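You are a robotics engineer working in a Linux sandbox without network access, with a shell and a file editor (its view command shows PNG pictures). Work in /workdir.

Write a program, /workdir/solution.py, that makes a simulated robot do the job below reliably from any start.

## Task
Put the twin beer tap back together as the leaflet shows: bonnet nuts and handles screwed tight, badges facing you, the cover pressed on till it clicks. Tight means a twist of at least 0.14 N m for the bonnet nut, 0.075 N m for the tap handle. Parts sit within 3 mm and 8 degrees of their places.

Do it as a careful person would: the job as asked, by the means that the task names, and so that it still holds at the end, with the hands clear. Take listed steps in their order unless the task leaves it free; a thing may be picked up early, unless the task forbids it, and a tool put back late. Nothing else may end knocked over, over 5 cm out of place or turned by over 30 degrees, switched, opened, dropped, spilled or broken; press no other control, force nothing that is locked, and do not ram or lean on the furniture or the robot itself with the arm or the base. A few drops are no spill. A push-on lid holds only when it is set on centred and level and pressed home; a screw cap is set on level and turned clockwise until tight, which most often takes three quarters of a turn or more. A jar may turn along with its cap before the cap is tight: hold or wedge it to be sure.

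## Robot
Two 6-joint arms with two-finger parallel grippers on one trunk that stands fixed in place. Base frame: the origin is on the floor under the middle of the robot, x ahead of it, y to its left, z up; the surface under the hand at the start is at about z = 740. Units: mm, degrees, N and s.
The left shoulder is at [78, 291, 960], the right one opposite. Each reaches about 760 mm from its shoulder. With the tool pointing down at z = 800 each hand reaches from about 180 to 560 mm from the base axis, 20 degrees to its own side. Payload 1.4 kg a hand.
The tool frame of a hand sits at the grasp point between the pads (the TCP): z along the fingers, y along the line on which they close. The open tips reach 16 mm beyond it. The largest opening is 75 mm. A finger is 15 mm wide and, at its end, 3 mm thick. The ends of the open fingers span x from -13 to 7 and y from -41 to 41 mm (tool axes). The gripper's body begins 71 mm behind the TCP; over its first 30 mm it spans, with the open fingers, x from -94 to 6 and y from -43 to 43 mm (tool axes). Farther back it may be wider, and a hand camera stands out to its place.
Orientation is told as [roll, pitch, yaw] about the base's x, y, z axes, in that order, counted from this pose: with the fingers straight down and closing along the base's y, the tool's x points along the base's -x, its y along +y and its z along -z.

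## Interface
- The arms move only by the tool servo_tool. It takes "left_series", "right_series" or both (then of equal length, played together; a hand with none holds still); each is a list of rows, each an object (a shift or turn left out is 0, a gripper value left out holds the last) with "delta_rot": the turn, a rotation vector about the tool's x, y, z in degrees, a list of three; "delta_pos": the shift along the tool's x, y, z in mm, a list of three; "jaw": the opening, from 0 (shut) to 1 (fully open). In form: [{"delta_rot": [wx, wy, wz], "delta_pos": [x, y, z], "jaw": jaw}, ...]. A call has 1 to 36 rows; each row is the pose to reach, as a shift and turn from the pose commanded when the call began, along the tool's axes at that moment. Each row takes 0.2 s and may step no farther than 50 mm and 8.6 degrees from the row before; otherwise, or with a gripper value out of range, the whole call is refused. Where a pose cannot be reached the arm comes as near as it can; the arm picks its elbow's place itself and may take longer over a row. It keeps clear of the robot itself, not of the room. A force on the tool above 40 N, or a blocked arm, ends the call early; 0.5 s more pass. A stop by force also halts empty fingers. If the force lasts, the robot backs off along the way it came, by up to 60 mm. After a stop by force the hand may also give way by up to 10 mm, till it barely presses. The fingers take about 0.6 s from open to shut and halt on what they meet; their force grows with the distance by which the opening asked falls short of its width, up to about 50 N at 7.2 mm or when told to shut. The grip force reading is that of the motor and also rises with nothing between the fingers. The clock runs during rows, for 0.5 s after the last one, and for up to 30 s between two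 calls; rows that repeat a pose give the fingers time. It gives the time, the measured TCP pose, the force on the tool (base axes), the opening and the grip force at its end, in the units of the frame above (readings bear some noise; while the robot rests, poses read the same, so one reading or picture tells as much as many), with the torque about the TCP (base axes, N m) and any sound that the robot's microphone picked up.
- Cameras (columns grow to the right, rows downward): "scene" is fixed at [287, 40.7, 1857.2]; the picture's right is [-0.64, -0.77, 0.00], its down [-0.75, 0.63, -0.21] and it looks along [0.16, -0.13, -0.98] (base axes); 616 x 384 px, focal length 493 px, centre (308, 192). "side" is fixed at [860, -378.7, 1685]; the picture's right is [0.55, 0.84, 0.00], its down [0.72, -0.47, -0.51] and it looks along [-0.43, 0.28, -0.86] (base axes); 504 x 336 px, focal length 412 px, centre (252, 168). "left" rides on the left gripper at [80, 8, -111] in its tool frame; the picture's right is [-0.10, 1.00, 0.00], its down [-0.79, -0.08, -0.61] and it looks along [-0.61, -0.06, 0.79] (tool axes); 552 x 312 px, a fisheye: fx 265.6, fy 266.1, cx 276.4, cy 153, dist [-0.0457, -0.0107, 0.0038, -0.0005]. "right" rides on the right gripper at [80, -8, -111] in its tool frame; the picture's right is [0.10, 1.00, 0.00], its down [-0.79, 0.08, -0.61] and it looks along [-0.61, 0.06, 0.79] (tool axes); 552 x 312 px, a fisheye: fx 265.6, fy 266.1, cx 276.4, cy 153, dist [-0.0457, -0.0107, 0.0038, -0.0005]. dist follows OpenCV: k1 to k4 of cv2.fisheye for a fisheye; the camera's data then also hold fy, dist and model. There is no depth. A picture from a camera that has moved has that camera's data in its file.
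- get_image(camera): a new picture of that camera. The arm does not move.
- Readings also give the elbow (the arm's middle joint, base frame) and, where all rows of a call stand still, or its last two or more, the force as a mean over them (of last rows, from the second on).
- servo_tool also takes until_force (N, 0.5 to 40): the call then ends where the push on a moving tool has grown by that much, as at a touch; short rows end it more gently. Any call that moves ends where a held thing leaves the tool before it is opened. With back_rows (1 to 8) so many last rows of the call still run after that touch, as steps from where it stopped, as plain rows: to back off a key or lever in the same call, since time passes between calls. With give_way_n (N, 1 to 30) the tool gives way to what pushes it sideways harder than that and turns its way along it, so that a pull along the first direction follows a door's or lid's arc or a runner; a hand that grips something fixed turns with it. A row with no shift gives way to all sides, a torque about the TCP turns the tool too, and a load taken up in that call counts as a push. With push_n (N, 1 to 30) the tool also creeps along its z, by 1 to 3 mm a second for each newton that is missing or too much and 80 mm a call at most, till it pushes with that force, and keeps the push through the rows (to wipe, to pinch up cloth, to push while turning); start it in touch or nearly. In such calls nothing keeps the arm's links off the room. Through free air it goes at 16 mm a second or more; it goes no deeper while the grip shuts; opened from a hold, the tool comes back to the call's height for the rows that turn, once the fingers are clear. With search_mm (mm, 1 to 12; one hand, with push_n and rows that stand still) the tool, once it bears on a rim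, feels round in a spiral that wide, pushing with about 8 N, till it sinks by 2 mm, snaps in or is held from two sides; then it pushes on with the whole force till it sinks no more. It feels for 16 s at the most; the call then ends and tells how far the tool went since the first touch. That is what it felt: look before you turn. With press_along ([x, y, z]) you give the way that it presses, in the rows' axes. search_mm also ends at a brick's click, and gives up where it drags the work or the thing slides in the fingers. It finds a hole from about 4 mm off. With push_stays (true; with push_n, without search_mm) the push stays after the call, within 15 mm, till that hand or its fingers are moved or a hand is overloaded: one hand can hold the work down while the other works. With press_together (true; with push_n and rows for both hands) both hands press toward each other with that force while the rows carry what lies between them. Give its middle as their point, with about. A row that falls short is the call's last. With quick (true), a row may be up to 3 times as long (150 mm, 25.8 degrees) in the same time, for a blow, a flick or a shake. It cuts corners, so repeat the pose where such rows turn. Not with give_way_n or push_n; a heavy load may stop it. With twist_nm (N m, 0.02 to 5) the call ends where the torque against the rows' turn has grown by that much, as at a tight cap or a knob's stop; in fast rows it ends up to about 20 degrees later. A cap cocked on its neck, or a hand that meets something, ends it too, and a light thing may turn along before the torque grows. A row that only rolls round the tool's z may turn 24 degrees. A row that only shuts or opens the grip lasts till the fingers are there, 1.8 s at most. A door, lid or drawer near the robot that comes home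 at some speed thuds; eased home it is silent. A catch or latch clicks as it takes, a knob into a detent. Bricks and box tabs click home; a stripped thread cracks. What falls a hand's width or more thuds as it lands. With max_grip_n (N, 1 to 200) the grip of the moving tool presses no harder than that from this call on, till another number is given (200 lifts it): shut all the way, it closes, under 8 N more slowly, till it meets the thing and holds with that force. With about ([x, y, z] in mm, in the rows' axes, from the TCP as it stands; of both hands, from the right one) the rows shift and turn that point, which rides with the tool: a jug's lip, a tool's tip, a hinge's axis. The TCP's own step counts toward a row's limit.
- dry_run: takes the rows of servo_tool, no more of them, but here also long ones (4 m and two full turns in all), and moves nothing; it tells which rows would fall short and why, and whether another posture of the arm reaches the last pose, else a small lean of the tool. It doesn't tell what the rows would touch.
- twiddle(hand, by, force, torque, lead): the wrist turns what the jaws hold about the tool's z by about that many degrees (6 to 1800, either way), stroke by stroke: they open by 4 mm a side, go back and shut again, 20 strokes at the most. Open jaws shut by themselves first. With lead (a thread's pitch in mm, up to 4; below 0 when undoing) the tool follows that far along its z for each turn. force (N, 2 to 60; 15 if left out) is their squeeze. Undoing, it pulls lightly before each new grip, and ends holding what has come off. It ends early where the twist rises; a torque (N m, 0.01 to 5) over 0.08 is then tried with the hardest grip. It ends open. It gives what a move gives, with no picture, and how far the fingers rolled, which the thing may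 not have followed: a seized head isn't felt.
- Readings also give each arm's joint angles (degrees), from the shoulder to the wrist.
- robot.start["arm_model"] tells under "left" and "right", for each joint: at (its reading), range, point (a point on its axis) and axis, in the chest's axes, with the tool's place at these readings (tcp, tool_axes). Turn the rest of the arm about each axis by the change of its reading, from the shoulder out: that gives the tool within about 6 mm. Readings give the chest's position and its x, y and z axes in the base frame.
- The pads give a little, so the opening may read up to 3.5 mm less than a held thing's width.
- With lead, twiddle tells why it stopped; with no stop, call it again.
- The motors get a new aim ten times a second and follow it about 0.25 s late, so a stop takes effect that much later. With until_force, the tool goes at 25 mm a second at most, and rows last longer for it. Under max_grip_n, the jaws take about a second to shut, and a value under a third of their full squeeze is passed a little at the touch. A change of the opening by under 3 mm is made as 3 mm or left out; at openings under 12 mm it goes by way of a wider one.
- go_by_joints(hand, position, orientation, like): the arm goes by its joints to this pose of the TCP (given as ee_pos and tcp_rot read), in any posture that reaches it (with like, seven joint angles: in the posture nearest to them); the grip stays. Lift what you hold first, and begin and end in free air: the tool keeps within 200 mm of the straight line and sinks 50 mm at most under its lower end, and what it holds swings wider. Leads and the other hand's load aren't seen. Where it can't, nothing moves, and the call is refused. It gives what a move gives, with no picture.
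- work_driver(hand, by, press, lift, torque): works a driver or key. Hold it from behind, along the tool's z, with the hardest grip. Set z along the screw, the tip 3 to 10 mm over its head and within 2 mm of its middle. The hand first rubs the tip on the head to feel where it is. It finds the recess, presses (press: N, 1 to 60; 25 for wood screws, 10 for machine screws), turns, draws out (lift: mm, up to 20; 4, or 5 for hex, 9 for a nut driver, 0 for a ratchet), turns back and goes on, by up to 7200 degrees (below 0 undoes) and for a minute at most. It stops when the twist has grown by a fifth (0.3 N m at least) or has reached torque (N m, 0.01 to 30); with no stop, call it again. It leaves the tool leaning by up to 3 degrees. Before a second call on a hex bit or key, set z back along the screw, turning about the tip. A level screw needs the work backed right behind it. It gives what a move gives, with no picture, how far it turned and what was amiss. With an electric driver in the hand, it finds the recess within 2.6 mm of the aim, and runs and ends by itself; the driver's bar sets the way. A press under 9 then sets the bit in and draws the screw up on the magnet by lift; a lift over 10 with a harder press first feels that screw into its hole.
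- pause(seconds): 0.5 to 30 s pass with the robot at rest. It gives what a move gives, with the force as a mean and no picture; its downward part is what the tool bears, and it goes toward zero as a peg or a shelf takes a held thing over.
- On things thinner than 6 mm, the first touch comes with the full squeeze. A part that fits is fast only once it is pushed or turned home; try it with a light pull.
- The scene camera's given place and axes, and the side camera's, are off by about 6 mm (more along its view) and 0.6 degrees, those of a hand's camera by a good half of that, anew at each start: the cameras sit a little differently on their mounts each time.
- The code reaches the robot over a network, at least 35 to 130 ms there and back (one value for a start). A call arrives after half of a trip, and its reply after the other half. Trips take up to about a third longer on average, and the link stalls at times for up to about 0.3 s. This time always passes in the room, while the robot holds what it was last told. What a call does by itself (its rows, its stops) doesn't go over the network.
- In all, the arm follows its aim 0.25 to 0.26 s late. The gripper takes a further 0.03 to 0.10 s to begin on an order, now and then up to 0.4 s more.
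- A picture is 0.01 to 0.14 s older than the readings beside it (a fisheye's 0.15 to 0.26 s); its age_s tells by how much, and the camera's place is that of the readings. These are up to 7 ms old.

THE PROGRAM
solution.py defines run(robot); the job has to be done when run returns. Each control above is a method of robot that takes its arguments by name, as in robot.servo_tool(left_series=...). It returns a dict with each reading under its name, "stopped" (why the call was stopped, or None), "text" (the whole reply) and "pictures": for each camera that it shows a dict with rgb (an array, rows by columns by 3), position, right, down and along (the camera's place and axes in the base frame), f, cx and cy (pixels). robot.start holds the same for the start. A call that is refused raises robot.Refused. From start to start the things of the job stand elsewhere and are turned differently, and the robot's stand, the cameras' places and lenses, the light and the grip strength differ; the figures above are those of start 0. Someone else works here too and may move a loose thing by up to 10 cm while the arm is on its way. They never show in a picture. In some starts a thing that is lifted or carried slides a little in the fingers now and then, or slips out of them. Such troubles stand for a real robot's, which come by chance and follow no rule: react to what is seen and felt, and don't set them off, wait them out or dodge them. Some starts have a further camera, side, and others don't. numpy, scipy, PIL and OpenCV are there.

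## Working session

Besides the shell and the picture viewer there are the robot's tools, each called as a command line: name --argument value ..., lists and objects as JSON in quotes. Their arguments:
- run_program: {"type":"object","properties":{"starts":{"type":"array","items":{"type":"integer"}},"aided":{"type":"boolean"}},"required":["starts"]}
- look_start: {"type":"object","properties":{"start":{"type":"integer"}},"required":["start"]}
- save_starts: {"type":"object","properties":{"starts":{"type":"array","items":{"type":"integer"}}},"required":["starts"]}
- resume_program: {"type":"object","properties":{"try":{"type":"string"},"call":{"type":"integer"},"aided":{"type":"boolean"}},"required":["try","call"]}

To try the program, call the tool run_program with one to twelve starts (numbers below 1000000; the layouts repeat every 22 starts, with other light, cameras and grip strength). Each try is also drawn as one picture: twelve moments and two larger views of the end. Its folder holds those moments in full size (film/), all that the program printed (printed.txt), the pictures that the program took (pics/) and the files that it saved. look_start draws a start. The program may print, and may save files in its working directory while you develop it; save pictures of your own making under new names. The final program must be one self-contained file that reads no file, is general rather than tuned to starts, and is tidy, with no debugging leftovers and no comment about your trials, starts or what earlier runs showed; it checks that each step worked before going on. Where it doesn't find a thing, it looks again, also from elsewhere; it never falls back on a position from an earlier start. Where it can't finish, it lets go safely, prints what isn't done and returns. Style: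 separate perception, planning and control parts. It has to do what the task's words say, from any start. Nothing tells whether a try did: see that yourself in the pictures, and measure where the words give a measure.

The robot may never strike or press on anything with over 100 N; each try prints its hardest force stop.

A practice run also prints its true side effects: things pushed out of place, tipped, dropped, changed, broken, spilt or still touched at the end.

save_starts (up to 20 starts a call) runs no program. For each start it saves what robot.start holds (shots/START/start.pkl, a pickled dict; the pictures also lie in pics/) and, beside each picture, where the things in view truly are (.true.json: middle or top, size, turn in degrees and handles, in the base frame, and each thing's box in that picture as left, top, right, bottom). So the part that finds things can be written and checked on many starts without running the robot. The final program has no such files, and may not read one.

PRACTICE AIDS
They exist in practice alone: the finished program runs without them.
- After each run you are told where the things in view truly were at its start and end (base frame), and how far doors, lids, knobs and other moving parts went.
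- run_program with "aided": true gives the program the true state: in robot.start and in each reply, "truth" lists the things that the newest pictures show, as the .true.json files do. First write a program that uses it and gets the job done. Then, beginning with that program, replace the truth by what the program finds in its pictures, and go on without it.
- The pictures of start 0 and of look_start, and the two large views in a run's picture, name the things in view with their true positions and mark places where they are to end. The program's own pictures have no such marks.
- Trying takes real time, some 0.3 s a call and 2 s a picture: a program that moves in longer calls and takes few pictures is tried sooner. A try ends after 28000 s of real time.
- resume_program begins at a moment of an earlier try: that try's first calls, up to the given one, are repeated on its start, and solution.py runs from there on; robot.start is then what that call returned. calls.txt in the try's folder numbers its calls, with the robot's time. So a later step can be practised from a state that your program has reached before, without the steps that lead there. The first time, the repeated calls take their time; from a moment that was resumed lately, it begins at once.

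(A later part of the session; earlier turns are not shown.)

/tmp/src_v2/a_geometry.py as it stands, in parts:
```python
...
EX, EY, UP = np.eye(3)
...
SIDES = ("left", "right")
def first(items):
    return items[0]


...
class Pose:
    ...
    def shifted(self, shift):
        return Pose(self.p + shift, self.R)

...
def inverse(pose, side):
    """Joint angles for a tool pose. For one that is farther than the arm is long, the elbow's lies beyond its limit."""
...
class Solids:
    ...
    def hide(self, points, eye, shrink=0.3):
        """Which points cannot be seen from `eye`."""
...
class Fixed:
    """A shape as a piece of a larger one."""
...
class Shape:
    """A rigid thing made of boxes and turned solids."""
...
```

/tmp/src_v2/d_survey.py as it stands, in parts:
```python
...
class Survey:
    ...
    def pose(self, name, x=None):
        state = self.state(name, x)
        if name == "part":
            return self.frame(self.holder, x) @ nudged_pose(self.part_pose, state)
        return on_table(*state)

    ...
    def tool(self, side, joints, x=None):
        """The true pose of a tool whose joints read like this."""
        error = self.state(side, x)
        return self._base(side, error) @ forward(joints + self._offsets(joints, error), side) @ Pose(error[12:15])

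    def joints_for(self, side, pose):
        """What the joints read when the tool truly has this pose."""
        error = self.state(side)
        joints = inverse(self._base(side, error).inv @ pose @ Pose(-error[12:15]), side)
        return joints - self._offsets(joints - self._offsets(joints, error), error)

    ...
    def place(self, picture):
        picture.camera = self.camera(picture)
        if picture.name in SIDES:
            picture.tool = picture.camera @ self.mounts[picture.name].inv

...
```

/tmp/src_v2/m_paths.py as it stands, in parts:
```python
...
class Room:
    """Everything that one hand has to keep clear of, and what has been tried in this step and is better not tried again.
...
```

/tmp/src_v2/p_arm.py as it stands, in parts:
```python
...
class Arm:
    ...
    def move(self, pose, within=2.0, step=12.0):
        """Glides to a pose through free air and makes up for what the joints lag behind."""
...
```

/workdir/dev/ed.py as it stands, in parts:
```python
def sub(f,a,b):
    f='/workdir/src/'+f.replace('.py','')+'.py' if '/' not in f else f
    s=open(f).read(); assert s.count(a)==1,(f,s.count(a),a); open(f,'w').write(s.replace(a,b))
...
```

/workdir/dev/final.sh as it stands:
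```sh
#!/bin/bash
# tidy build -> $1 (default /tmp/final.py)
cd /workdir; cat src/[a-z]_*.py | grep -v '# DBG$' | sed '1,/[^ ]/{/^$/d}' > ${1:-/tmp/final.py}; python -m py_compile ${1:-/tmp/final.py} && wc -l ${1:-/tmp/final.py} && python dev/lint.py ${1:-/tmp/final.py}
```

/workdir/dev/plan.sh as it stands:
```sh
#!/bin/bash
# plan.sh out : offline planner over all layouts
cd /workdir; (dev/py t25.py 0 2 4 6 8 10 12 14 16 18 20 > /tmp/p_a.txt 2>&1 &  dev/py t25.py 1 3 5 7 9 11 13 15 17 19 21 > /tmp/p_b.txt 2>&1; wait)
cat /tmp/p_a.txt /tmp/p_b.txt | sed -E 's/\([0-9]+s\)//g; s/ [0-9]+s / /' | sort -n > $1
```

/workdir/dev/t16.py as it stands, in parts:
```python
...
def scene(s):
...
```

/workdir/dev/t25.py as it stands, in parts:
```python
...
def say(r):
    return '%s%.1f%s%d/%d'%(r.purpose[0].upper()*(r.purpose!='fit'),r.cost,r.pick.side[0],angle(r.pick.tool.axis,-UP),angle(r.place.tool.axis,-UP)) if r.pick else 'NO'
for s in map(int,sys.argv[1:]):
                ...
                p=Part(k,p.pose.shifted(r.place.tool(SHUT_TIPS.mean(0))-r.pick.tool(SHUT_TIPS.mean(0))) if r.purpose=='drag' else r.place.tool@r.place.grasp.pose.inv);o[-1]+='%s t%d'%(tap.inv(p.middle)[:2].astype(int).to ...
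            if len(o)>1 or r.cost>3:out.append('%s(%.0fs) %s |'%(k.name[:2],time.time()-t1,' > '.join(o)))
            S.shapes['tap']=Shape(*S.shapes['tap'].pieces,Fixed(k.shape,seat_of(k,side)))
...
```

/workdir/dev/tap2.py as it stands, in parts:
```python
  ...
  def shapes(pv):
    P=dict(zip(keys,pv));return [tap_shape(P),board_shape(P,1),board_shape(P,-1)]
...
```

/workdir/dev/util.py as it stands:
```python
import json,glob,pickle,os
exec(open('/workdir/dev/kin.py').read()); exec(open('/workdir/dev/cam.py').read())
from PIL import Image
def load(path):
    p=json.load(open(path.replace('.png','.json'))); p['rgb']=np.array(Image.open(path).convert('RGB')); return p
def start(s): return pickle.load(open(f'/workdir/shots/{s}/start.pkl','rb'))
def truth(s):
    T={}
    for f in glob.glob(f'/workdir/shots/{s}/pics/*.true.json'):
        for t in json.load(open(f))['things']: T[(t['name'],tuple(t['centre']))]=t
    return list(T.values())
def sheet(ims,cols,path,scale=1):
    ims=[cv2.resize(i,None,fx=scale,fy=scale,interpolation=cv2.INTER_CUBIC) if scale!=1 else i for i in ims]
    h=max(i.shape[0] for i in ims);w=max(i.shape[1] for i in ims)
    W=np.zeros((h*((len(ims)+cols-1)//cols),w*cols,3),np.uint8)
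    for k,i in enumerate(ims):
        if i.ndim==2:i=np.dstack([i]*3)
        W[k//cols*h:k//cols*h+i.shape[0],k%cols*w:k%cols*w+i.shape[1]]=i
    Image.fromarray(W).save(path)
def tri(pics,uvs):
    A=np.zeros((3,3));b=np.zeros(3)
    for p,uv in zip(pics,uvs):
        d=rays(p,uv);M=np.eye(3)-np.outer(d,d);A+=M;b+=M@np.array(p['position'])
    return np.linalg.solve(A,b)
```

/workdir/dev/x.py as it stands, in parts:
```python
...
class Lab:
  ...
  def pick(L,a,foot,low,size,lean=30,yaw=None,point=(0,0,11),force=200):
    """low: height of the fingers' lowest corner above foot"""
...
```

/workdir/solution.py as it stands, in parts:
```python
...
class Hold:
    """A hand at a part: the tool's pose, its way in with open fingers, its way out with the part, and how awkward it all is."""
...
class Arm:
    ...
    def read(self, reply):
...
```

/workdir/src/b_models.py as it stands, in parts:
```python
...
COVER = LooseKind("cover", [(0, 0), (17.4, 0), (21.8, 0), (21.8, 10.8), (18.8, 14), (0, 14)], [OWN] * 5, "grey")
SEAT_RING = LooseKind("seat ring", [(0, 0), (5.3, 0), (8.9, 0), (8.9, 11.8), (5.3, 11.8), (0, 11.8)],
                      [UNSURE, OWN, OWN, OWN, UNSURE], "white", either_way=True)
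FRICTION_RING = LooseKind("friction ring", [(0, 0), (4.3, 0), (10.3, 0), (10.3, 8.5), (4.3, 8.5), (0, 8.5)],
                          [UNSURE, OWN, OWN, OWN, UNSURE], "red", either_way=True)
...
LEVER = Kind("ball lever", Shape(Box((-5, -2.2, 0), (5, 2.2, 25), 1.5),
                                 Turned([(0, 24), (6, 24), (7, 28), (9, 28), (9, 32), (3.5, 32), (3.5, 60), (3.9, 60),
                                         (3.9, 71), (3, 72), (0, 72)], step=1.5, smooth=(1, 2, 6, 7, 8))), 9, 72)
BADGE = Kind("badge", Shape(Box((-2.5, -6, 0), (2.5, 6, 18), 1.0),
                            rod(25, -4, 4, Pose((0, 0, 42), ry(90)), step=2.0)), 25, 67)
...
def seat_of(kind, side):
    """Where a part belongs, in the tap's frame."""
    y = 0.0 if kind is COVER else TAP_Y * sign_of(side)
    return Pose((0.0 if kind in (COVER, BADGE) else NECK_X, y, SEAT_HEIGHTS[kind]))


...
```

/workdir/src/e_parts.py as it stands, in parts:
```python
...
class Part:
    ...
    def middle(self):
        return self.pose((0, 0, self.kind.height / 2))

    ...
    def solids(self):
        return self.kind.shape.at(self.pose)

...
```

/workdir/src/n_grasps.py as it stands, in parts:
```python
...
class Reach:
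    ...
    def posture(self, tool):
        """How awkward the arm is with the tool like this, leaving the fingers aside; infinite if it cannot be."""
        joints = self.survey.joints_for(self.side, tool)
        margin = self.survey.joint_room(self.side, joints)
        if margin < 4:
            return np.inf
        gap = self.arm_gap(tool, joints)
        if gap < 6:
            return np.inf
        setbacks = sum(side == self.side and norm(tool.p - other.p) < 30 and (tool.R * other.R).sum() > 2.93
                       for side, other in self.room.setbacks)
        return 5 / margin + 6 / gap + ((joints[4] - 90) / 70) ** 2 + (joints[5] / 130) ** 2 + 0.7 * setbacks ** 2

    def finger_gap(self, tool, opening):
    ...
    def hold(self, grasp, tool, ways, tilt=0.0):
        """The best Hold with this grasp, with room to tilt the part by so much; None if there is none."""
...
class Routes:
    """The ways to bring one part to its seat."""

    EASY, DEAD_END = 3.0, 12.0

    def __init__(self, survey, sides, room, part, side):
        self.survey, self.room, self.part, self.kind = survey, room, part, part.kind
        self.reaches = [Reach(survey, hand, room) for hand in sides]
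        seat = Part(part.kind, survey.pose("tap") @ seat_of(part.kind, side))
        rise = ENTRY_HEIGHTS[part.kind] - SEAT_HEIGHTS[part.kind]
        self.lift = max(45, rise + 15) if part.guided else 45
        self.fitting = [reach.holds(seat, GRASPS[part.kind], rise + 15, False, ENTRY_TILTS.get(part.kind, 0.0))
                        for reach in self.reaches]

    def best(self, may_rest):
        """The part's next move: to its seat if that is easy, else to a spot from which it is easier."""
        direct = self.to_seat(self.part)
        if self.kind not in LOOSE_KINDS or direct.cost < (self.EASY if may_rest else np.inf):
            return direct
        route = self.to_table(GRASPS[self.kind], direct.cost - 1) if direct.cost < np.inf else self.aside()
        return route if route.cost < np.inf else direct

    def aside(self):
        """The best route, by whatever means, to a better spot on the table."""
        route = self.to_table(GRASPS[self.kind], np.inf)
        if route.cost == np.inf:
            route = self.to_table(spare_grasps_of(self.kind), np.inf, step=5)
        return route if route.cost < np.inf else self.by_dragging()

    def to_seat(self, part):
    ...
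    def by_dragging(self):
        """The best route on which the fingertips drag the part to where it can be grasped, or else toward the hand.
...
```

```bash
cd /workdir; grep -n "FOREARM_BEND\b.*=\|JOINT_LOW.*=\|JOINT_HIGH.*=\|UPPER_ARM.*=" src/a_geometry.py | head; grep -n "STRETCHED" src/*.py; grep -n -A8 "def joint_room" src/d_survey.py
cat > /tmp/e.py <<'E'
from ed import *
sub('n_grasps','''        return 5 / margin + 6 / gap + ((joints[4] - 90) / 70) ** 2 + (joints[5] / 130) ** 2 + 0.7 * setbacks ** 2
''','''        stretch = max(0.0, STRETCHED - joints[2]) / 7
        return 5 / margin + 6 / gap + ((joints[4] - 90) / 70) ** 2 + (joints[5] / 130) ** 2 + stretch ** 2 + 0.7 * setbacks ** 2
''')
E
cat dev/ed.py; cat dev/t16.py | head -20; cat dev/py; sed -n 1,45p src/a_geometry.py
```

```text
131:UPPER_ARM, FOREARM, FOREARM_BEND, WRIST, HAND, CRANK = 264.0, 252.25, 13.75, 73.8, 166.4, 44.0
132:JOINT_LOW = np.array([-148.0, -88.0, 20.0, -88.0, 2.0, -118.0])
133:JOINT_HIGH = np.array([173.0, 118.0, 175.0, 88.0, 178.0, 118.0])
src/p_arm.py:24:    STRETCHED = 45.0  # With its elbow at less than this angle the arm is slow to come to rest, which its readings hide.
src/p_arm.py:66:        self.restless |= min(self.joints[2], inverse(aims[-1], self.side)[2]) < self.STRETCHED
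src/p_arm.py:98:            aims += aims[-1:] * (5 if goal[2] < self.STRETCHED else 1)
169:    def joint_room(self, side, joints):
170-        """Degrees left to the nearest limit of the readings, or to the true stop of the wrist's pitch."""
171-        return min(joint_room(joints), self.WRIST_STOP - abs((joints + self._offsets(joints, self.state(side)))[3]))
172-
173-    def camera(self, picture, x=None):
174-        if picture.name in SIDES:
175-            return self.tool(picture.name, picture.joints, x) @ self.mounts[picture.name]
176-        return nudged_pose(picture.given, self.state(picture.name, x))
177-
def sub(f,a,b):
    f='/workdir/src/'+f.replace('.py','')+'.py' if '/' not in f else f
    s=open(f).read(); assert s.count(a)==1,(f,s.count(a),a); open(f,'w').write(s.replace(a,b))
def cut(f,a,b,new):
    "replace from a up to (not including) b; b None = to the end"
    f='/workdir/src/'+f.replace('.py','')+'.py' if '/' not in f else f
    s=open(f).read(); assert s.count(a)==1,(f,s.count(a),a); i=s.index(a); j=len(s) if b is None else s.index(b,i); open(f,'w').write(s[:i]+new+s[j:])
from lib import *
# direct-plan feasibility on all saved starts from truth
VERB[0]=0
import pickle
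def scene(s):
    S=Survey();S.covariance*=0;T=truth(s)
    f='/workdir/dev/taps2.pkl';taps=pickle.load(open(f,'rb')) if os.path.exists(f) else {}
    if s not in taps:
        S2=Survey();d=start(s);pics=[Picture(n,d['pictures'][n]) for n in d['pictures'] if n not in SIDES]
        S2.find_tap(pics)
        for p in pics:S2.align([p]);S2.improve(p)
        S2.find_others(pics);taps=pickle.load(open(f,'rb')) if os.path.exists(f) else {};taps[s]=(S2.state('tap'),S2.furniture);pickle.dump(taps,open(f,'wb'))
    S.reset('tap',taps[s][0],[0]*3);S.furniture=taps[s][1];S.bare=np.array(grid(np.arange(270., 560, 15), np.arange(-560., 560, 15), TABLE));tap=S.pose('tap')
    for t in T:
        if t['name']=='parts board':S.reset(('left' if tap.inv(t['centre'])[1]>0 else 'right')+' board',[*t['centre'][:2],wrap(t['yaw']+90)],[0]*3)
    parts=[]
    for t in T:
        k=NAMES.get(t['name'])
        if k:
            ax=rz(t['yaw']+180)@ry(t['tilt']%180)@UP;R=frames_along(ax[None])[0];parts.append(Part(k,Pose(np.array(t['centre'])-ax*k.height/2+[0,0,.3],R)))
#!/bin/bash
cd /workdir/dev; PYTHONPATH=.:$PYTHONPATH python "${@:--}"
"""Puts the twin beer tap back together, in the order of its leaflet.

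The cover goes on first; then, for both taps, the seat ring, the lever, the friction ring, the bonnet nut, the handle and
the badge.

Perception fits edge models of the tap, the boards and the parts to the pictures. One filter, the Survey, holds their poses
together with the errors of the cameras' mounts and of the arms' readings.
Planning chooses hands, grasps and free ways, and the moves that make an awkwardly lying part fit to be taken.
Control carries each part to its seat, looks whether it sits there, and presses it on or screws it tight.

Lengths are in millimetres, angles in degrees, forces in newtons and torques in newton metres.
"""

import itertools
import math
from contextlib import suppress
from copy import copy
from functools import cached_property, lru_cache

import cv2
import numpy as np
from scipy.sparse.csgraph import dijkstra
from scipy.spatial import ConvexHull
from scipy.spatial.transform import Rotation

# ----------------------------------------------------------------------------
# Geometry: frames, the arms' kinematics, solids
# ----------------------------------------------------------------------------

EX, EY, UP = np.eye(3)
TOOL_DOWN = np.diag([-1.0, 1.0, -1.0])
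SIDES = ("left", "right")


def first(items):
    return items[0]


def unit(v):
    v = np.asarray(v, float)
    return v / (np.linalg.norm(v, axis=-1, keepdims=True) + 1e-12)


def norm(v):
    return float(np.linalg.norm(v))
```

```bash
cd /workdir; cp /tmp/p_a.txt /tmp/old_a.txt; cp /tmp/p_b.txt /tmp/old_b.txt; ls -la /tmp/p_a.txt
cat >> /tmp/e.py <<'E'
sub('p_arm','''    STRETCHED = 45.0  # With its elbow at less than this angle the arm is slow to come to rest, which its readings hide.
''','')
sub('p_arm','[2]) < self.STRETCHED','[2]) < STRETCHED')
sub('p_arm','goal[2] < self.STRETCHED','goal[2] < STRETCHED')
sub('a_geometry','''JOINT_HIGH = np.array([173.0, 118.0, 175.0, 88.0, 178.0, 118.0])
''','''JOINT_HIGH = np.array([173.0, 118.0, 175.0, 88.0, 178.0, 118.0])
STRETCHED = 45.0  # Below this angle of its elbow an arm is nearly straight: hard to steer, and slow to come to rest.
''')
E
dev/py /tmp/e.py; cat dev/lib.py | head -12
sed -i "s|    return '%s%.1f%s%d/%d'%(r.purpose\[0\].upper()\*(r.purpose!='fit'),r.cost,r.pick.side\[0\],angle(r.pick.tool.axis,-UP),angle(r.place.tool.axis,-UP)) if r.pick else 'NO'|    return '%s%.1f%s%d/%d e%d/%d'%(r.purpose[0].upper()*(r.purpose!='fit'),r.cost,r.pick.side[0],angle(r.pick.tool.axis,-UP),angle(r.place.tool.axis,-UP),*elb(r)) if r.pick else 'NO'\ndef elb(r):\n    return [min(inverse(h.tool.shifted(o),h.side)[2] for o in (0*UP,h.access,h.legs[-1])) for h in (r.pick,r.place)] if r.pick else [0,0]|; s|if len(o)>1 or r.cost>3:|if len(o)>1 or r.cost>3 or min(elb(r))<44:|" dev/t25.py; head -6 dev/t25.py; timeout 500 dev/plan.sh /tmp/new.txt; cat /tmp/new.txt
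```

```text
-rw-r--r-- 1 agent agent 864 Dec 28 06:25 /tmp/p_a.txt
import os
os.environ['OMP_NUM_THREADS']='1';os.environ['OPENBLAS_NUM_THREADS']='1'
import json,glob,pickle,time,sys
from PIL import Image
VERB=[1]
def dbg(*a):
    if VERB[0]:print(*a)
for _f in sorted(glob.glob('/workdir/src/[a-y]_*.py')): exec(compile(open(_f).read(),_f,'exec'))
np.set_printoptions(suppress=True,linewidth=200,precision=2)
_u=open('/workdir/dev/util.py').read();exec(_u[_u.index('def load'):_u.index('def tri')])
def zoom(pic,uv=None,box=None,k=3,col=(255,0,255),gamma=1):
    im=pic.rgb if gamma==1 else (255*(pic.rgb/255)**gamma).astype(np.uint8)
from t16 import *
def say(r):
    return '%s%.1f%s%d/%d e%d/%d'%(r.purpose[0].upper()*(r.purpose!='fit'),r.cost,r.pick.side[0],angle(r.pick.tool.axis,-UP),angle(r.place.tool.axis,-UP),*elb(r)) if r.pick else 'NO'
def elb(r):
    return [min(inverse(h.tool.shifted(o),h.side)[2] for o in (0*UP,h.access,h.legs[-1])) for h in (r.pick,r.place)] if r.pick else [0,0]
for s in map(int,sys.argv[1:]):
0 se R5.4r22/20 e82/99[-293, 130] t90 > 1.9l30/60 e76/87 | fr D2.6r52/52 e115/117[-87, -1] t0 > 1.5r40/40 e106/80 |
1 fr D6.0l51/45 e46/40[58, 128] t0 > 1.5l30/30 e48/89 |
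2 ha R1.9r25/20 e48/113[-244, 10] t90 > 0.8r20/70 e78/142 |
3 fr D3.5r53/52 e60/42[104, -118] t0 > 1.4r40/40 e55/106 |
4 fr D2.7l39/39 e124/117[-308, 78] t0 > 3.8l30/30 e124/92 | ha D4.7l19/19 e99/80[-5, 171] t88 > 2.0l29/60 e96/108 |
5 fr R7.1l29/40 e31/141[-178, 190] t0 > 0.8r20/20 e79/63 | ha R3.2r10/10 e55/77[-253, 100] t90 > 0.8l10/80 e87/102 |
6 bo R4.3r50/40 e126/88[-314, 30] t0 > 1.0r30/30 e129/66 | ha R3.6r33/30 e56/137[-314, 30] t90 > 0.6r10/80 e88/132 | ba 10.4l41/41 e121/25 |
7 fr D7.4l54/48 e44/82[74, 265] t0 > 4.9l40/40 e44/54 | fr 2.2r40/40 e41/107 | bo R4.1r50/50 e36/148[-300, 156] t0 > 0.8r10/10 e104/53 | ha R4.1l20/0 e38/96[-300, 171] t90 > 0.7r10/80 e85/138 | ba 2.9r27/27 e58/37 |
8 se 0.8r10/10 e43/78 | bo R2.4r30/30 e133/74[-226, 71] t0 > 0.7r10/10 e105/67 |
9 
10 se R8.0l14/10 e70/104[-319, -51] t90 > 2.3r20/70 e67/98 | ba 1.6l35/35 e42/46 |
11 
12 se R4.9r0/0 e61/90[-296, 153] t90 > 2.1l30/60 e86/54 | ha R1.8r25/22 e48/118[-296, 153] t90 > 0.8r20/70 e71/141 | ba 2.1r27/27 e50/39 |
13 ha R2.1l27/40 e44/132[-297, 151] t90 > 0.7r20/70 e78/130 | ba 2.8r27/27 e60/38 |
14 bo R3.6l10/10 e113/80[-262, 69] t90 > 1.8r30/60 e89/131 |
15 ha R10.9l34/30 e81/126[-266, -13] t90 > 0.7l10/80 e85/140 | ba 1.2l27/27 e82/43 |
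16 se R5.0r50/50 e58/145[-256, 66] t0 > 0.7r10/10 e103/76 | ha R1.8r23/20 e47/121[-241, 51] t90 > 0.8r20/70 e78/146 |
17 se R4.1l40/40 e91/139[-264, 34] t0 > 0.7l20/20 e115/63 | se 1.2l30/30 e85/43 | ha R2.1l28/31 e49/131[-264, 34] t90 > 0.7r14/80 e83/117 |
18 se R3.7l50/50 e74/151[-243, 166] t0 > 0.6r0/0 e85/70 | fr R3.7l20/10 e59/106[-243, 166] t90 > 1.9l30/60 e89/106 | fr D6.0r22/19 e41/48[63, -99] t0 > 2.2r40/40 e43/120 | ha R4.8r28/30 e81/125[-243, 151] t90 > 0.9l0/90 e98/94 |
19 se R5.0l14/10 e112/65[-316, 73] t90 > 2.0r30/60 e98/118 |
20 
21 
```

```bash
cd /workdir; cat > /tmp/e.py <<'E'
from ed import *
sub('n_grasps','''    EASY, DEAD_END = 3.0, 12.0
''','''    EASY, DEAD_END = 3.0, 12.0
    TOO_STRAIGHT = STRETCHED - 10
''')
sub('n_grasps','''    def best(self, may_rest):
        """The part's next move: to its seat if that is easy, else to a spot from which it is easier."""
''','''    def best(self, may_rest):
        """The part's next move. One that only a straight arm could take is dragged nearer first."""
        route = self.easiest(may_rest)
        if route.pick and not self.part.guided and self.elbow(route.pick) < self.TOO_STRAIGHT:
            drag = route if route.purpose == "drag" else self.by_dragging()
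            if drag.pick and self.elbow(drag.pick) > self.elbow(route.pick) + 3:
                return drag
        return route

    def elbow(self, hold):
        return self.survey.joints_for(hold.side, hold.tool)[2]

    def easiest(self, may_rest):
        """The route to the part's seat if that is easy, else to a spot from which it is easier."""
''')
E
dev/py /tmp/e.py; grep -n "guided" src/*.py | cut -c1-170; (dev/py t25.py 5 > /tmp/a.txt 2>&1 & dev/py t25.py 7 > /tmp/b.txt 2>&1; wait); cat /tmp/a.txt /tmp/b.txt
```

```text
src/e_parts.py:8:    """A part, where it is, and how well it matched the pictures there. A guided one can only be lifted straight up."""
src/e_parts.py:10:    def __init__(self, kind, pose, match=1.0, guided=False):
src/e_parts.py:11:        self.kind, self.pose, self.match, self.guided, self.still = kind, pose, match, guided, True
src/n_grasps.py:180:        ways = WaysOut(part, self.room, rise, lying and not part.guided)
src/n_grasps.py:290:        self.lift = max(45, rise + 15) if part.guided else 45
src/n_grasps.py:297:        if route.pick and not self.part.guided and self.elbow(route.pick) < self.TOO_STRAIGHT:
src/q_cell.py:17:        self.racked = {(kind, side): Part(kind, Pose(), 0.0, guided=True) for side in SIDES for kind in (LEVER, BADGE)}
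src/q_cell.py:132:        hulls = [hull for part in self.parts if part.guided and part.match > 0 for hull in part.hulls()]
src/q_cell.py:221:            self.parts = [part for part in self.parts if part.match > 0 or part.guided]
src/t_job.py:27:        if not part.guided and self.cell.mishaps_at(part) % 3 == 2 and (drag := routes.by_dragging()).cost < np.inf:
src/t_job.py:123:            self.askew = Part(kind, survey.pose("part"), guided=True)
5 14s fr(2s) R7.1l29/40 e31/141[-178, 190] t0 > 0.8r20/20 e79/63 | ha(8s) R3.2r10/10 e55/77[-253, 100] t90 > 0.8l10/80 e87/102 |
7 18s fr(8s) D7.4l54/48 e44/82[74, 265] t0 > 4.9l40/40 e44/54 | fr(0s) 2.2r40/40 e41/107 | bo(1s) R4.1r50/50 e36/148[-300, 156] t0 > 0.8r10/10 e104/53 | ha(4s) R4.1l20/0 e38/96[-300, 171] t90 > 0.7r10/80 e85/138 | ba(0s) 2.9r27/27 e58/37 |
```

```bash
cd /workdir; cat > /tmp/e.py <<'E'
from ed import *
sub('n_grasps','''        return self.survey.joints_for(hold.side, hold.tool)[2]
''','''        return min(self.survey.joints_for(hold.side, hold.tool.shifted(offset))[2] for offset in (0 * UP, hold.access))
''')
E
dev/py /tmp/e.py; cat > dev/t90.py <<'E'
from t16 import *
s=5
np.random.seed(s);S,parts=scene(s);[setattr(p,"guided",p.kind in (LEVER,BADGE)) for p in parts];tap=S.pose('tap')
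for k in (COVER,SEAT_RING,LEVER):
    for side in SIDES[:1 if k is COVER else 2]:
        S.shapes['tap']=Shape(*S.shapes['tap'].pieces,Fixed(k.shape,seat_of(k,side)))
parts=[p for p in parts if p.kind not in (COVER,SEAT_RING,LEVER)]
for p in [p for p in parts if p.kind is FRICTION_RING]:
    room=Room(S.solids()+[x for q in parts if q is not p for x in q.solids()])
    R=Routes(S,SIDES,room,p,'left')
    for r in (R.easiest(True),R.by_dragging(),R.best(True)):
        print(p.middle.round(),r.purpose,round(r.cost,1),r.pick and (r.pick.side,[round(inverse(r.pick.tool.shifted(o),r.pick.side)[2]) for o in (0*UP,r.pick.access,r.pick.legs[-1])],R.elbow(r.pick),R.elbow(r.place),(r.place.tool.p-r.pick.tool.p).round()))
E
dev/py t90.py
```

```text
[643.  62. 749.] rest 7.1 ('left', [37, 48, 31], np.float64(36.76049354630406), np.float64(141.63157101883095), array([-284.,   23.,   -5.]))
[643.  62. 749.] drag 2.1 ('left', [59, 57, 57], np.float64(56.700109401889726), np.float64(87.42244471002707), array([-53.,  53.,   0.]))
[643.  62. 749.] rest 7.1 ('left', [37, 48, 31], np.float64(36.76049354630406), np.float64(141.63157101883095), array([-284.,   23.,   -5.]))
[ 636. -259.  744.] fit 1.1 ('right', [56, 53, 53], np.float64(53.33408707156602), np.float64(83.28495698768734), array([-172.,  224.,  114.]))
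[ 636. -259.  744.] drag 2.1 ('right', [76, 74, 74], np.float64(74.41322150354718), np.float64(79.35037000797959), array([-12., -22.,   0.]))
[ 636. -259.  744.] fit 1.1 ('right', [56, 53, 53], np.float64(53.33408707156602), np.float64(83.28495698768734), array([-172.,  224.,  114.]))
```

```bash
cd /workdir; cat > /tmp/e.py <<'E'
from ed import *
sub('n_grasps','''        return min(self.survey.joints_for(hold.side, hold.tool.shifted(offset))[2] for offset in (0 * UP, hold.access))
''','''        """The least angle of the elbow on the way to and from a Hold."""
        tools = (hold.tool.shifted(offset) for offset in (0 * UP, hold.access, *hold.legs))
        return min(self.survey.joints_for(hold.side, tool)[2] for tool in tools)
''')
E
dev/py /tmp/e.py; (dev/py t25.py 5 6 > /tmp/a.txt 2>&1 & dev/py t25.py 7 1 > /tmp/b.txt 2>&1; wait); cat /tmp/a.txt /tmp/b.txt; dev/final.sh /workdir/solution.py; cp solution.py dev/final_v4.py; python -c "import ast;ast.parse(open('/workdir/solution.py').read())"; grep -n "DBG\|dbg(" solution.py | head
```

```text
5 24s fr(13s) D2.1l41/41 e56/87[51, 220] t31 > 1.2l20/30 e53/66 | ha(7s) R3.2r10/10 e55/77[-253, 100] t90 > 0.8l10/80 e87/102 |
6 11s bo(3s) R4.3r50/40 e126/88[-314, 30] t0 > 1.0r30/30 e129/66 | ha(4s) R3.6r33/30 e56/137[-314, 30] t90 > 0.6r10/80 e88/132 | ba(0s) 10.4l41/41 e121/25 |
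7 18s fr(8s) D7.4l54/48 e44/82[74, 265] t0 > 4.9l40/40 e44/54 | fr(0s) 2.2r40/40 e41/107 | bo(1s) R4.1r50/50 e36/148[-300, 156] t0 > 0.8r10/10 e104/53 | ha(4s) R4.1l20/0 e38/96[-300, 171] t90 > 0.7r10/80 e85/138 | ba(0s) 2.9r27/27 e58/37 |
1 16s fr(9s) D6.0l51/45 e46/40[58, 128] t0 > 1.5l30/30 e48/89 |
3043 /workdir/solution.py
unused globals []
unused attributes []
unknown attributes ['Refused', 'as_rotvec', 'equations', 'from_matrix', 'get_image', 'pause', 'servo_tool', 'start']
unused local edges ['_eye']
long lines []
```

run_program --starts '[178,179,180,181,182,183,184,185]'

```text
start 178: the program ran to its end; ended at 1332 s after 718 calls; force stops 0; side effects: none; picture: runs/112_start178/film.png
truly, at the start (base frame, mm): seat ring middle [296.0, -50.0, 746.0], turned -62.0 degrees; ball lever middle [599.0, 245.0, 788.0], turned -95.0 degrees; friction ring middle [359.0, 289.0, 744.0], turned -177.0 degrees; beer badge middle [592.0, 170.0, 783.0], turned -95.0 degrees; seat ring middle [327.0, 49.0, 746.0], turned 167.0 degrees; ball lever middle [464.0, -308.0, 788.0], turned -104.0 degrees; friction ring middle [401.0, 109.0, 744.0], turned -117.0 degrees; water badge middle [482.0, -236.0, 783.0], turned -104.0 degrees; bonnet nut middle [406.0, 371.0, 757.0], turned -97.0 degrees; tap handle middle [500.0, 196.0, 761.0], turned -106.0 degrees; bonnet nut middle [327.0, -313.0, 762.0], turned 86.0 degrees; tap handle middle [610.0, -159.0, 751.0], turned 173.0 degrees; manifold cover middle [392.0, -22.0, 747.0], turned 158.0 degrees; parts board middle [425.0, -299.0, 759.0], turned -104.0 degrees; parts board middle [559.0, 248.0, 759.0], turned -95.0 degrees
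truly, at the end (base frame, mm): seat ring middle [457.0, -80.0, 839.0], turned -89.0 degrees; ball lever middle [456.0, 60.0, 855.0], turned -91.0 degrees; friction ring middle [456.0, 60.0, 858.0], turned 161.0 degrees; beer badge middle [533.0, 59.0, 861.0], turned -89.0 degrees; ball lever middle [456.0, -80.0, 855.0], turned -91.0 degrees; water badge middle [532.0, -80.0, 861.0], turned -91.0 degrees; bonnet nut middle [457.0, 60.0, 849.0], turned -136.0 degrees; tap handle middle [456.0, 60.0, 922.0], turned 116.0 degrees; bonnet nut middle [457.0, -80.0, 849.0], turned -178.0 degrees; tap handle middle [456.0, -80.0, 922.0], turned -18.0 degrees; manifold cover middle [532.0, -10.0, 843.0], turned 168.0 degrees; parts board middle [425.0, -299.0, 759.0], turned -104.0 degrees; parts board middle [559.0, 248.0, 759.0], turned -95.0 degrees

start 179: the program ran to its end; ended at 1415 s after 803 calls; force stops 0; side effects: none; picture: runs/112_start179/film.png
truly, at the start (base frame, mm): seat ring middle [608.0, 162.0, 746.0], turned 105.0 degrees; ball lever middle [498.0, 267.0, 788.0], turned -91.0 degrees; friction ring middle [347.0, 169.0, 744.0], turned 82.0 degrees; beer badge middle [496.0, 192.0, 783.0], turned -91.0 degrees; seat ring middle [327.0, 22.0, 746.0], turned 138.0 degrees; ball lever middle [417.0, -335.0, 788.0], turned -115.0 degrees; friction ring middle [586.0, -77.0, 744.0], turned 100.0 degrees; water badge middle [450.0, -267.0, 783.0], turned -115.0 degrees; bonnet nut middle [365.0, 105.0, 757.0], turned 31.0 degrees; tap handle middle [303.0, 207.0, 751.0], turned -25.0 degrees; bonnet nut middle [407.0, -107.0, 757.0], turned -2.0 degrees; tap handle middle [301.0, -265.0, 756.0], turned -140.0 degrees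; manifold cover middle [262.0, -84.0, 747.0], turned -165.0 degrees; parts board middle [458.0, 267.0, 759.0], turned -91.0 degrees; parts board middle [381.0, -317.0, 759.0], turned -115.0 degrees
truly, at the end (base frame, mm): ball lever middle [456.0, 60.0, 855.0], turned -90.0 degrees; friction ring middle [457.0, 61.0, 858.0], turned 85.0 degrees; beer badge middle [532.0, 59.0, 861.0], turned -90.0 degrees; ball lever middle [456.0, -80.0, 855.0], turned -91.0 degrees; friction ring middle [457.0, -80.0, 858.0], turned 86.0 degrees; water badge middle [532.0, -80.0, 861.0], turned -91.0 degrees; bonnet nut middle [457.0, 60.0, 849.0], turned 33.0 degrees; tap handle middle [456.0, 60.0, 922.0], turned -142.0 degrees; bonnet nut middle [457.0, -80.0, 849.0], turned -23.0 degrees; tap handle middle [456.0, -80.0, 922.0], turned 130.0 degrees; manifold cover middle [532.0, -10.0, 843.0], turned 134.0 degrees; parts board middle [381.0, -317.0, 759.0], turned -115.0 degrees; parts board middle [458.0, 267.0, 759.0], turned -91.0 degrees

start 180: the program ran to its end; ended at 1468 s after 799 calls; force stops 0; side effects: none; picture: runs/112_start180/film.png
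truly, at the start (base frame, mm): seat ring middle [249.0, 481.0, 756.0], turned -26.0 degrees; ball lever middle [297.0, 541.0, 788.0], turned -77.0 degrees; friction ring middle [189.0, 243.0, 744.0], turned -117.0 degrees; beer badge middle [313.0, 468.0, 783.0], turned -77.0 degrees; seat ring middle [561.0, 73.0, 746.0], turned 150.0 degrees; ball lever middle [691.0, 216.0, 788.0], turned -52.0 degrees; friction ring middle [366.0, 258.0, 744.0], turned -81.0 degrees; water badge middle [645.0, 275.0, 783.0], turned -52.0 degrees; bonnet nut middle [222.0, 611.0, 767.0], turned -99.0 degrees; tap handle middle [363.0, 447.0, 751.0], turned -25.0 degrees; bonnet nut middle [581.0, 274.0, 767.0], turned -59.0 degrees; tap handle middle [511.0, 41.0, 751.0], turned -101.0 degrees; manifold cover middle [392.0, 182.0, 747.0], turned -54.0 degrees; parts board middle [257.0, 532.0, 759.0], turned -77.0 degrees
truly, at the end (base frame, mm): ball lever middle [387.0, 400.0, 855.0], turned -47.0 degrees; beer badge middle [440.0, 454.0, 861.0], turned -44.0 degrees; ball lever middle [486.0, 302.0, 855.0], turned -46.0 degrees; water badge middle [538.0, 353.0, 861.0], turned -45.0 degrees; bonnet nut middle [387.0, 401.0, 849.0], turned -134.0 degrees; tap handle middle [387.0, 400.0, 922.0], turned -99.0 degrees; bonnet nut middle [486.0, 302.0, 849.0], turned -70.0 degrees; tap handle middle [486.0, 302.0, 922.0], turned -167.0 degrees; manifold cover middle [489.0, 404.0, 843.0], turned -19.0 degrees; parts board middle [252.0, 534.0, 759.0], turned -78.0 degrees

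start 181: the program ran to its end; ended at 1550 s after 894 calls; force stops 0; side effects: none; picture: runs/112_start181/film.png
truly, at the start (base frame, mm): seat ring middle [346.0, -180.0, 746.0], turned -101.0 degrees; ball lever middle [575.0, 172.0, 788.0], turned -73.0 degrees; friction ring middle [643.0, 62.0, 749.0], turned -100.0 degrees; beer badge middle [596.0, 100.0, 783.0], turned -73.0 degrees; ball lever middle [403.0, -386.0, 788.0], turned -64.0 degrees; friction ring middle [636.0, -259.0, 744.0], turned -69.0 degrees; water badge middle [370.0, -318.0, 783.0], turned -64.0 degrees; bonnet nut middle [340.0, -40.0, 757.0], turned -28.0 degrees; tap handle middle [469.0, 293.0, 751.0], turned 108.0 degrees; bonnet nut middle [401.0, -495.0, 767.0], turned -153.0 degrees; tap handle middle [570.0, -233.0, 756.0], turned -78.0 degrees; manifold cover middle [423.0, -132.0, 747.0], turned 10.0 degrees; parts board middle [367.0, -403.0, 759.0], turned -64.0 degrees; parts board middle [536.0, 160.0, 759.0], turned -73.0 degrees
truly, at the end (base frame, mm): seat ring middle [457.0, -40.0, 839.0], turned -120.0 degrees; ball lever middle [457.0, -40.0, 855.0], turned -91.0 degrees; friction ring middle [457.0, -40.0, 858.0], turned -113.0 degrees; beer badge middle [533.0, -41.0, 861.0], turned -90.0 degrees; ball lever middle [458.0, -180.0, 855.0], turned -91.0 degrees; friction ring middle [458.0, -180.0, 858.0], turned -73.0 degrees; water badge middle [532.0, -180.0, 861.0], turned -92.0 degrees; bonnet nut middle [457.0, -40.0, 849.0], turned -97.0 degrees; tap handle middle [457.0, -40.0, 922.0], turned 28.0 degrees; bonnet nut middle [457.0, -180.0, 849.0], turned -103.0 degrees; tap handle middle [458.0, -180.0, 922.0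], turned -117.0 degrees; manifold cover middle [532.0, -110.0, 843.0], turned 50.0 degrees; parts board middle [367.0, -403.0, 759.0], turned -64.0 degrees; parts board middle [536.0, 160.0, 759.0], turned -73.0 degrees

start 182: the program ran to its end; ended at 1477 s after 869 calls; force stops 0; side effects: none; picture: runs/112_start182/film.png
truly, at the start (base frame, mm): seat ring middle [456.0, 319.0, 756.0], turned 29.0 degrees; ball lever middle [463.0, 233.0, 788.0], turned -63.0 degrees; friction ring middle [384.0, -11.0, 744.0], turned 25.0 degrees; beer badge middle [497.0, 167.0, 783.0], turned -63.0 degrees; seat ring middle [436.0, -456.0, 746.0], turned 15.0 degrees; ball lever middle [587.0, -325.0, 788.0], turned -90.0 degrees; friction ring middle [473.0, -78.0, 744.0], turned 169.0 degrees; water badge middle [587.0, -250.0, 783.0], turned -90.0 degrees; bonnet nut middle [528.0, -33.0, 757.0], turned 47.0 degrees; tap handle middle [465.0, 132.0, 760.0], turned 98.0 degrees; bonnet nut middle [513.0, -179.0, 756.0], turned -8.0 degrees; tap handle middle [675.0, -304.0, 751.0], turned -157.0 degrees; manifold cover middle [364.0, -214.0, 747.0], turned -128.0 degrees; parts board middle [427.0, 215.0, 759.0], turned -63.0 degrees; parts board middle [547.0, -325.0, 759.0], turned -90.0 degrees
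truly, at the end (base frame, mm): ball lever middle [556.0, 10.0, 855.0], turned -91.0 degrees; friction ring middle [557.0, 11.0, 858.0], turned 23.0 degrees; beer badge middle [630.0, 9.0, 861.0], turned -89.0 degrees; seat ring middle [557.0, -130.0, 839.0], turned 58.0 degrees; ball lever middle [557.0, -130.0, 855.0], turned -90.0 degrees; friction ring middle [557.0, -130.0, 858.0], turned 155.0 degrees; water badge middle [630.0, -129.0, 861.0], turned -91.0 degrees; bonnet nut middle [557.0, 10.0, 849.0], turned 32.0 degrees; tap handle middle [556.0, 10.0, 922.0], turned 128.0 degrees; bonnet nut middle [557.0, -130.0, 849.0], turned -139.0 degrees; tap handle middle [557.0, -130.0, 922.0], turned -171.0 degrees; manifold cover middle [632.0, -60.0, 843.0], turned -149.0 degrees; parts board middle [427.0, 215.0, 759.0], turned -63.0 degrees; parts board middle [547.0, -325.0, 759.0], turned -90.0 degrees

start 183: the program ran to its end; ended at 1495 s after 886 calls; force stops 0; side effects: none; picture: runs/112_start183/film.png
truly, at the start (base frame, mm): seat ring middle [303.0, 132.0, 746.0], turned 115.0 degrees; ball lever middle [523.0, 123.0, 788.0], turned -96.0 degrees; friction ring middle [716.0, 6.0, 744.0], turned 164.0 degrees; beer badge middle [514.0, 49.0, 783.0], turned -96.0 degrees; seat ring middle [325.0, -523.0, 746.0], turned -125.0 degrees; ball lever middle [537.0, -425.0, 788.0], turned -90.0 degrees; friction ring middle [618.0, -358.0, 744.0], turned 148.0 degrees; water badge middle [537.0, -350.0, 783.0], turned -90.0 degrees; bonnet nut middle [509.0, 185.0, 767.0], turned -128.0 degrees; tap handle middle [629.0, 82.0, 751.0], turned 76.0 degrees; bonnet nut middle [681.0, -534.0, 757.0], turned -133.0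 degrees; tap handle middle [371.0, -435.0, 751.0], turned 30.0 degrees; manifold cover middle [454.0, -194.0, 747.0], turned 18.0 degrees; parts board middle [497.0, -425.0, 759.0], turned -90.0 degrees
truly, at the end (base frame, mm): ball lever middle [507.0, -90.0, 855.0], turned -91.0 degrees; friction ring middle [507.0, -91.0, 858.0], turned 173.0 degrees; beer badge middle [582.0, -90.0, 861.0], turned -91.0 degrees; ball lever middle [507.0, -231.0, 855.0], turned -91.0 degrees; friction ring middle [507.0, -230.0, 858.0], turned 125.0 degrees; water badge middle [580.0, -230.0, 861.0], turned -91.0 degrees; bonnet nut middle [507.0, -90.0, 849.0], turned -158.0 degrees; tap handle middle [507.0, -90.0, 922.0], turned -71.0 degrees; bonnet nut middle [507.0, -230.0, 849.0], turned -126.0 degrees; tap handle middle [507.0, -231.0, 922.0], turned 136.0 degrees; manifold cover middle [582.0, -160.0, 843.0], turned 92.0 degrees; parts board middle [497.0, -424.0, 759.0], turned -90.0 degrees; parts board middle [483.0, 128.0, 759.0], turned -96.0 degrees

start 184: the program ran to its end; ended at 1376 s after 768 calls; force stops 0; side effects: none; picture: runs/112_start184/film.png
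truly, at the start (base frame, mm): seat ring middle [625.0, 151.0, 746.0], turned -167.0 degrees; ball lever middle [485.0, 177.0, 788.0], turned -87.0 degrees; friction ring middle [413.0, -122.0, 744.0], turned 148.0 degrees; beer badge middle [488.0, 102.0, 783.0], turned -87.0 degrees; seat ring middle [565.0, -363.0, 746.0], turned 26.0 degrees; ball lever middle [464.0, -388.0, 788.0], turned -90.0 degrees; friction ring middle [561.0, -283.0, 744.0], turned -113.0 degrees; water badge middle [464.0, -313.0, 783.0], turned -90.0 degrees; bonnet nut middle [309.0, 24.0, 757.0], turned -73.0 degrees; tap handle middle [301.0, 126.0, 751.0], turned -71.0 degrees; bonnet nut middle [216.0, -329.0, 757.0], turned 118.0 degrees; tap handle middle [276.0, -166.0, 751.0], turned -64.0 degrees; manifold cover middle [262.0, -225.0, 747.0], turned 79.0 degrees; parts board middle [445.0, 175.0, 759.0], turned -87.0 degrees; parts board middle [424.0, -388.0, 759.0], turned -90.0 degrees
truly, at the end (base frame, mm): ball lever middle [456.0, -41.0, 855.0], turned -91.0 degrees; friction ring middle [457.0, -41.0, 858.0], turned 136.0 degrees; beer badge middle [533.0, -41.0, 861.0], turned -90.0 degrees; seat ring middle [457.0, -180.0, 839.0], turned 60.0 degrees; ball lever middle [458.0, -180.0, 855.0], turned -91.0 degrees; friction ring middle [457.0, -179.0, 858.0], turned -88.0 degrees; water badge middle [532.0, -180.0, 861.0], turned -91.0 degrees; bonnet nut middle [457.0, -40.0, 849.0], turned -105.0 degrees; tap handle middle [456.0, -41.0, 922.0], turned 67.0 degrees; bonnet nut middle [457.0, -180.0, 849.0], turned 157.0 degrees; tap handle middle [458.0, -180.0, 922.0], turned -160.0 degrees; manifold cover middle [532.0, -110.0, 843.0], turned 18.0 degrees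; parts board middle [424.0, -388.0, 759.0], turned -90.0 degrees; parts board middle [445.0, 175.0, 759.0], turned -87.0 degrees

start 185: the program ran to its end; ended at 1327 s after 771 calls; force stops 0; side effects: none; picture: runs/112_start185/film.png
truly, at the start (base frame, mm): seat ring middle [361.0, 114.0, 756.0], turned -138.0 degrees; ball lever middle [456.0, 220.0, 788.0], turned -85.0 degrees; friction ring middle [472.0, 282.0, 754.0], turned 9.0 degrees; beer badge middle [462.0, 146.0, 783.0], turned -85.0 degrees; seat ring middle [391.0, -152.0, 746.0], turned 114.0 degrees; ball lever middle [537.0, -275.0, 788.0], turned -90.0 degrees; friction ring middle [653.0, -230.0, 744.0], turned 69.0 degrees; water badge middle [537.0, -200.0, 783.0], turned -90.0 degrees; bonnet nut middle [544.0, 221.0, 757.0], turned 155.0 degrees; tap handle middle [332.0, 355.0, 755.0], turned 43.0 degrees; bonnet nut middle [653.0, -327.0, 757.0], turned 28.0 degrees; tap handle middle [369.0, -221.0, 751.0], turned -159.0 degrees; manifold cover middle [385.0, 41.0, 747.0], turned -131.0 degrees; parts board middle [497.0, -275.0, 759.0], turned -90.0 degrees; parts board middle [416.0, 217.0, 759.0], turned -85.0 degrees
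truly, at the end (base frame, mm): seat ring middle [507.0, 60.0, 839.0], turned -151.0 degrees; ball lever middle [506.0, 60.0, 855.0], turned -91.0 degrees; friction ring middle [506.0, 60.0, 858.0], turned -28.0 degrees; beer badge middle [583.0, 59.0, 861.0], turned -91.0 degrees; seat ring middle [507.0, -80.0, 839.0], turned 120.0 degrees; ball lever middle [506.0, -81.0, 855.0], turned -91.0 degrees; friction ring middle [506.0, -80.0, 858.0], turned 36.0 degrees; water badge middle [583.0, -80.0, 861.0], turned -90.0 degrees; bonnet nut middle [507.0, 60.0, 849.0], turned 126.0 degrees; tap handle middle [506.0, 60.0, 922.0], turned -121.0 degrees; bonnet nut middle [507.0, -80.0, 849.0], turned 47.0 degrees; tap handle middle [506.0, -81.0, 922.0], turned -163.0 degrees; manifold cover middle [582.0, -10.0, 843.0], turned -151.0 degrees; parts board middle [416.0, 217.0, 759.0], turned -85.0 degrees; parts board middle [497.0, -275.0, 759.0], turned -90.0 degrees
```

```bash
cd /workdir; for d in runs/112_*; do echo $d: $(cat $d/printed.txt | cut -c1-200); done; cmp solution.py dev/final_v4.py && echo same; rm -f v/a.png; cp runs/112_start182/film.png v/a.png
```

```text
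runs/112_start178:
runs/112_start179:
runs/112_start180:
runs/112_start181:
runs/112_start182:
runs/112_start183:
runs/112_start184:
runs/112_start185:
same
```

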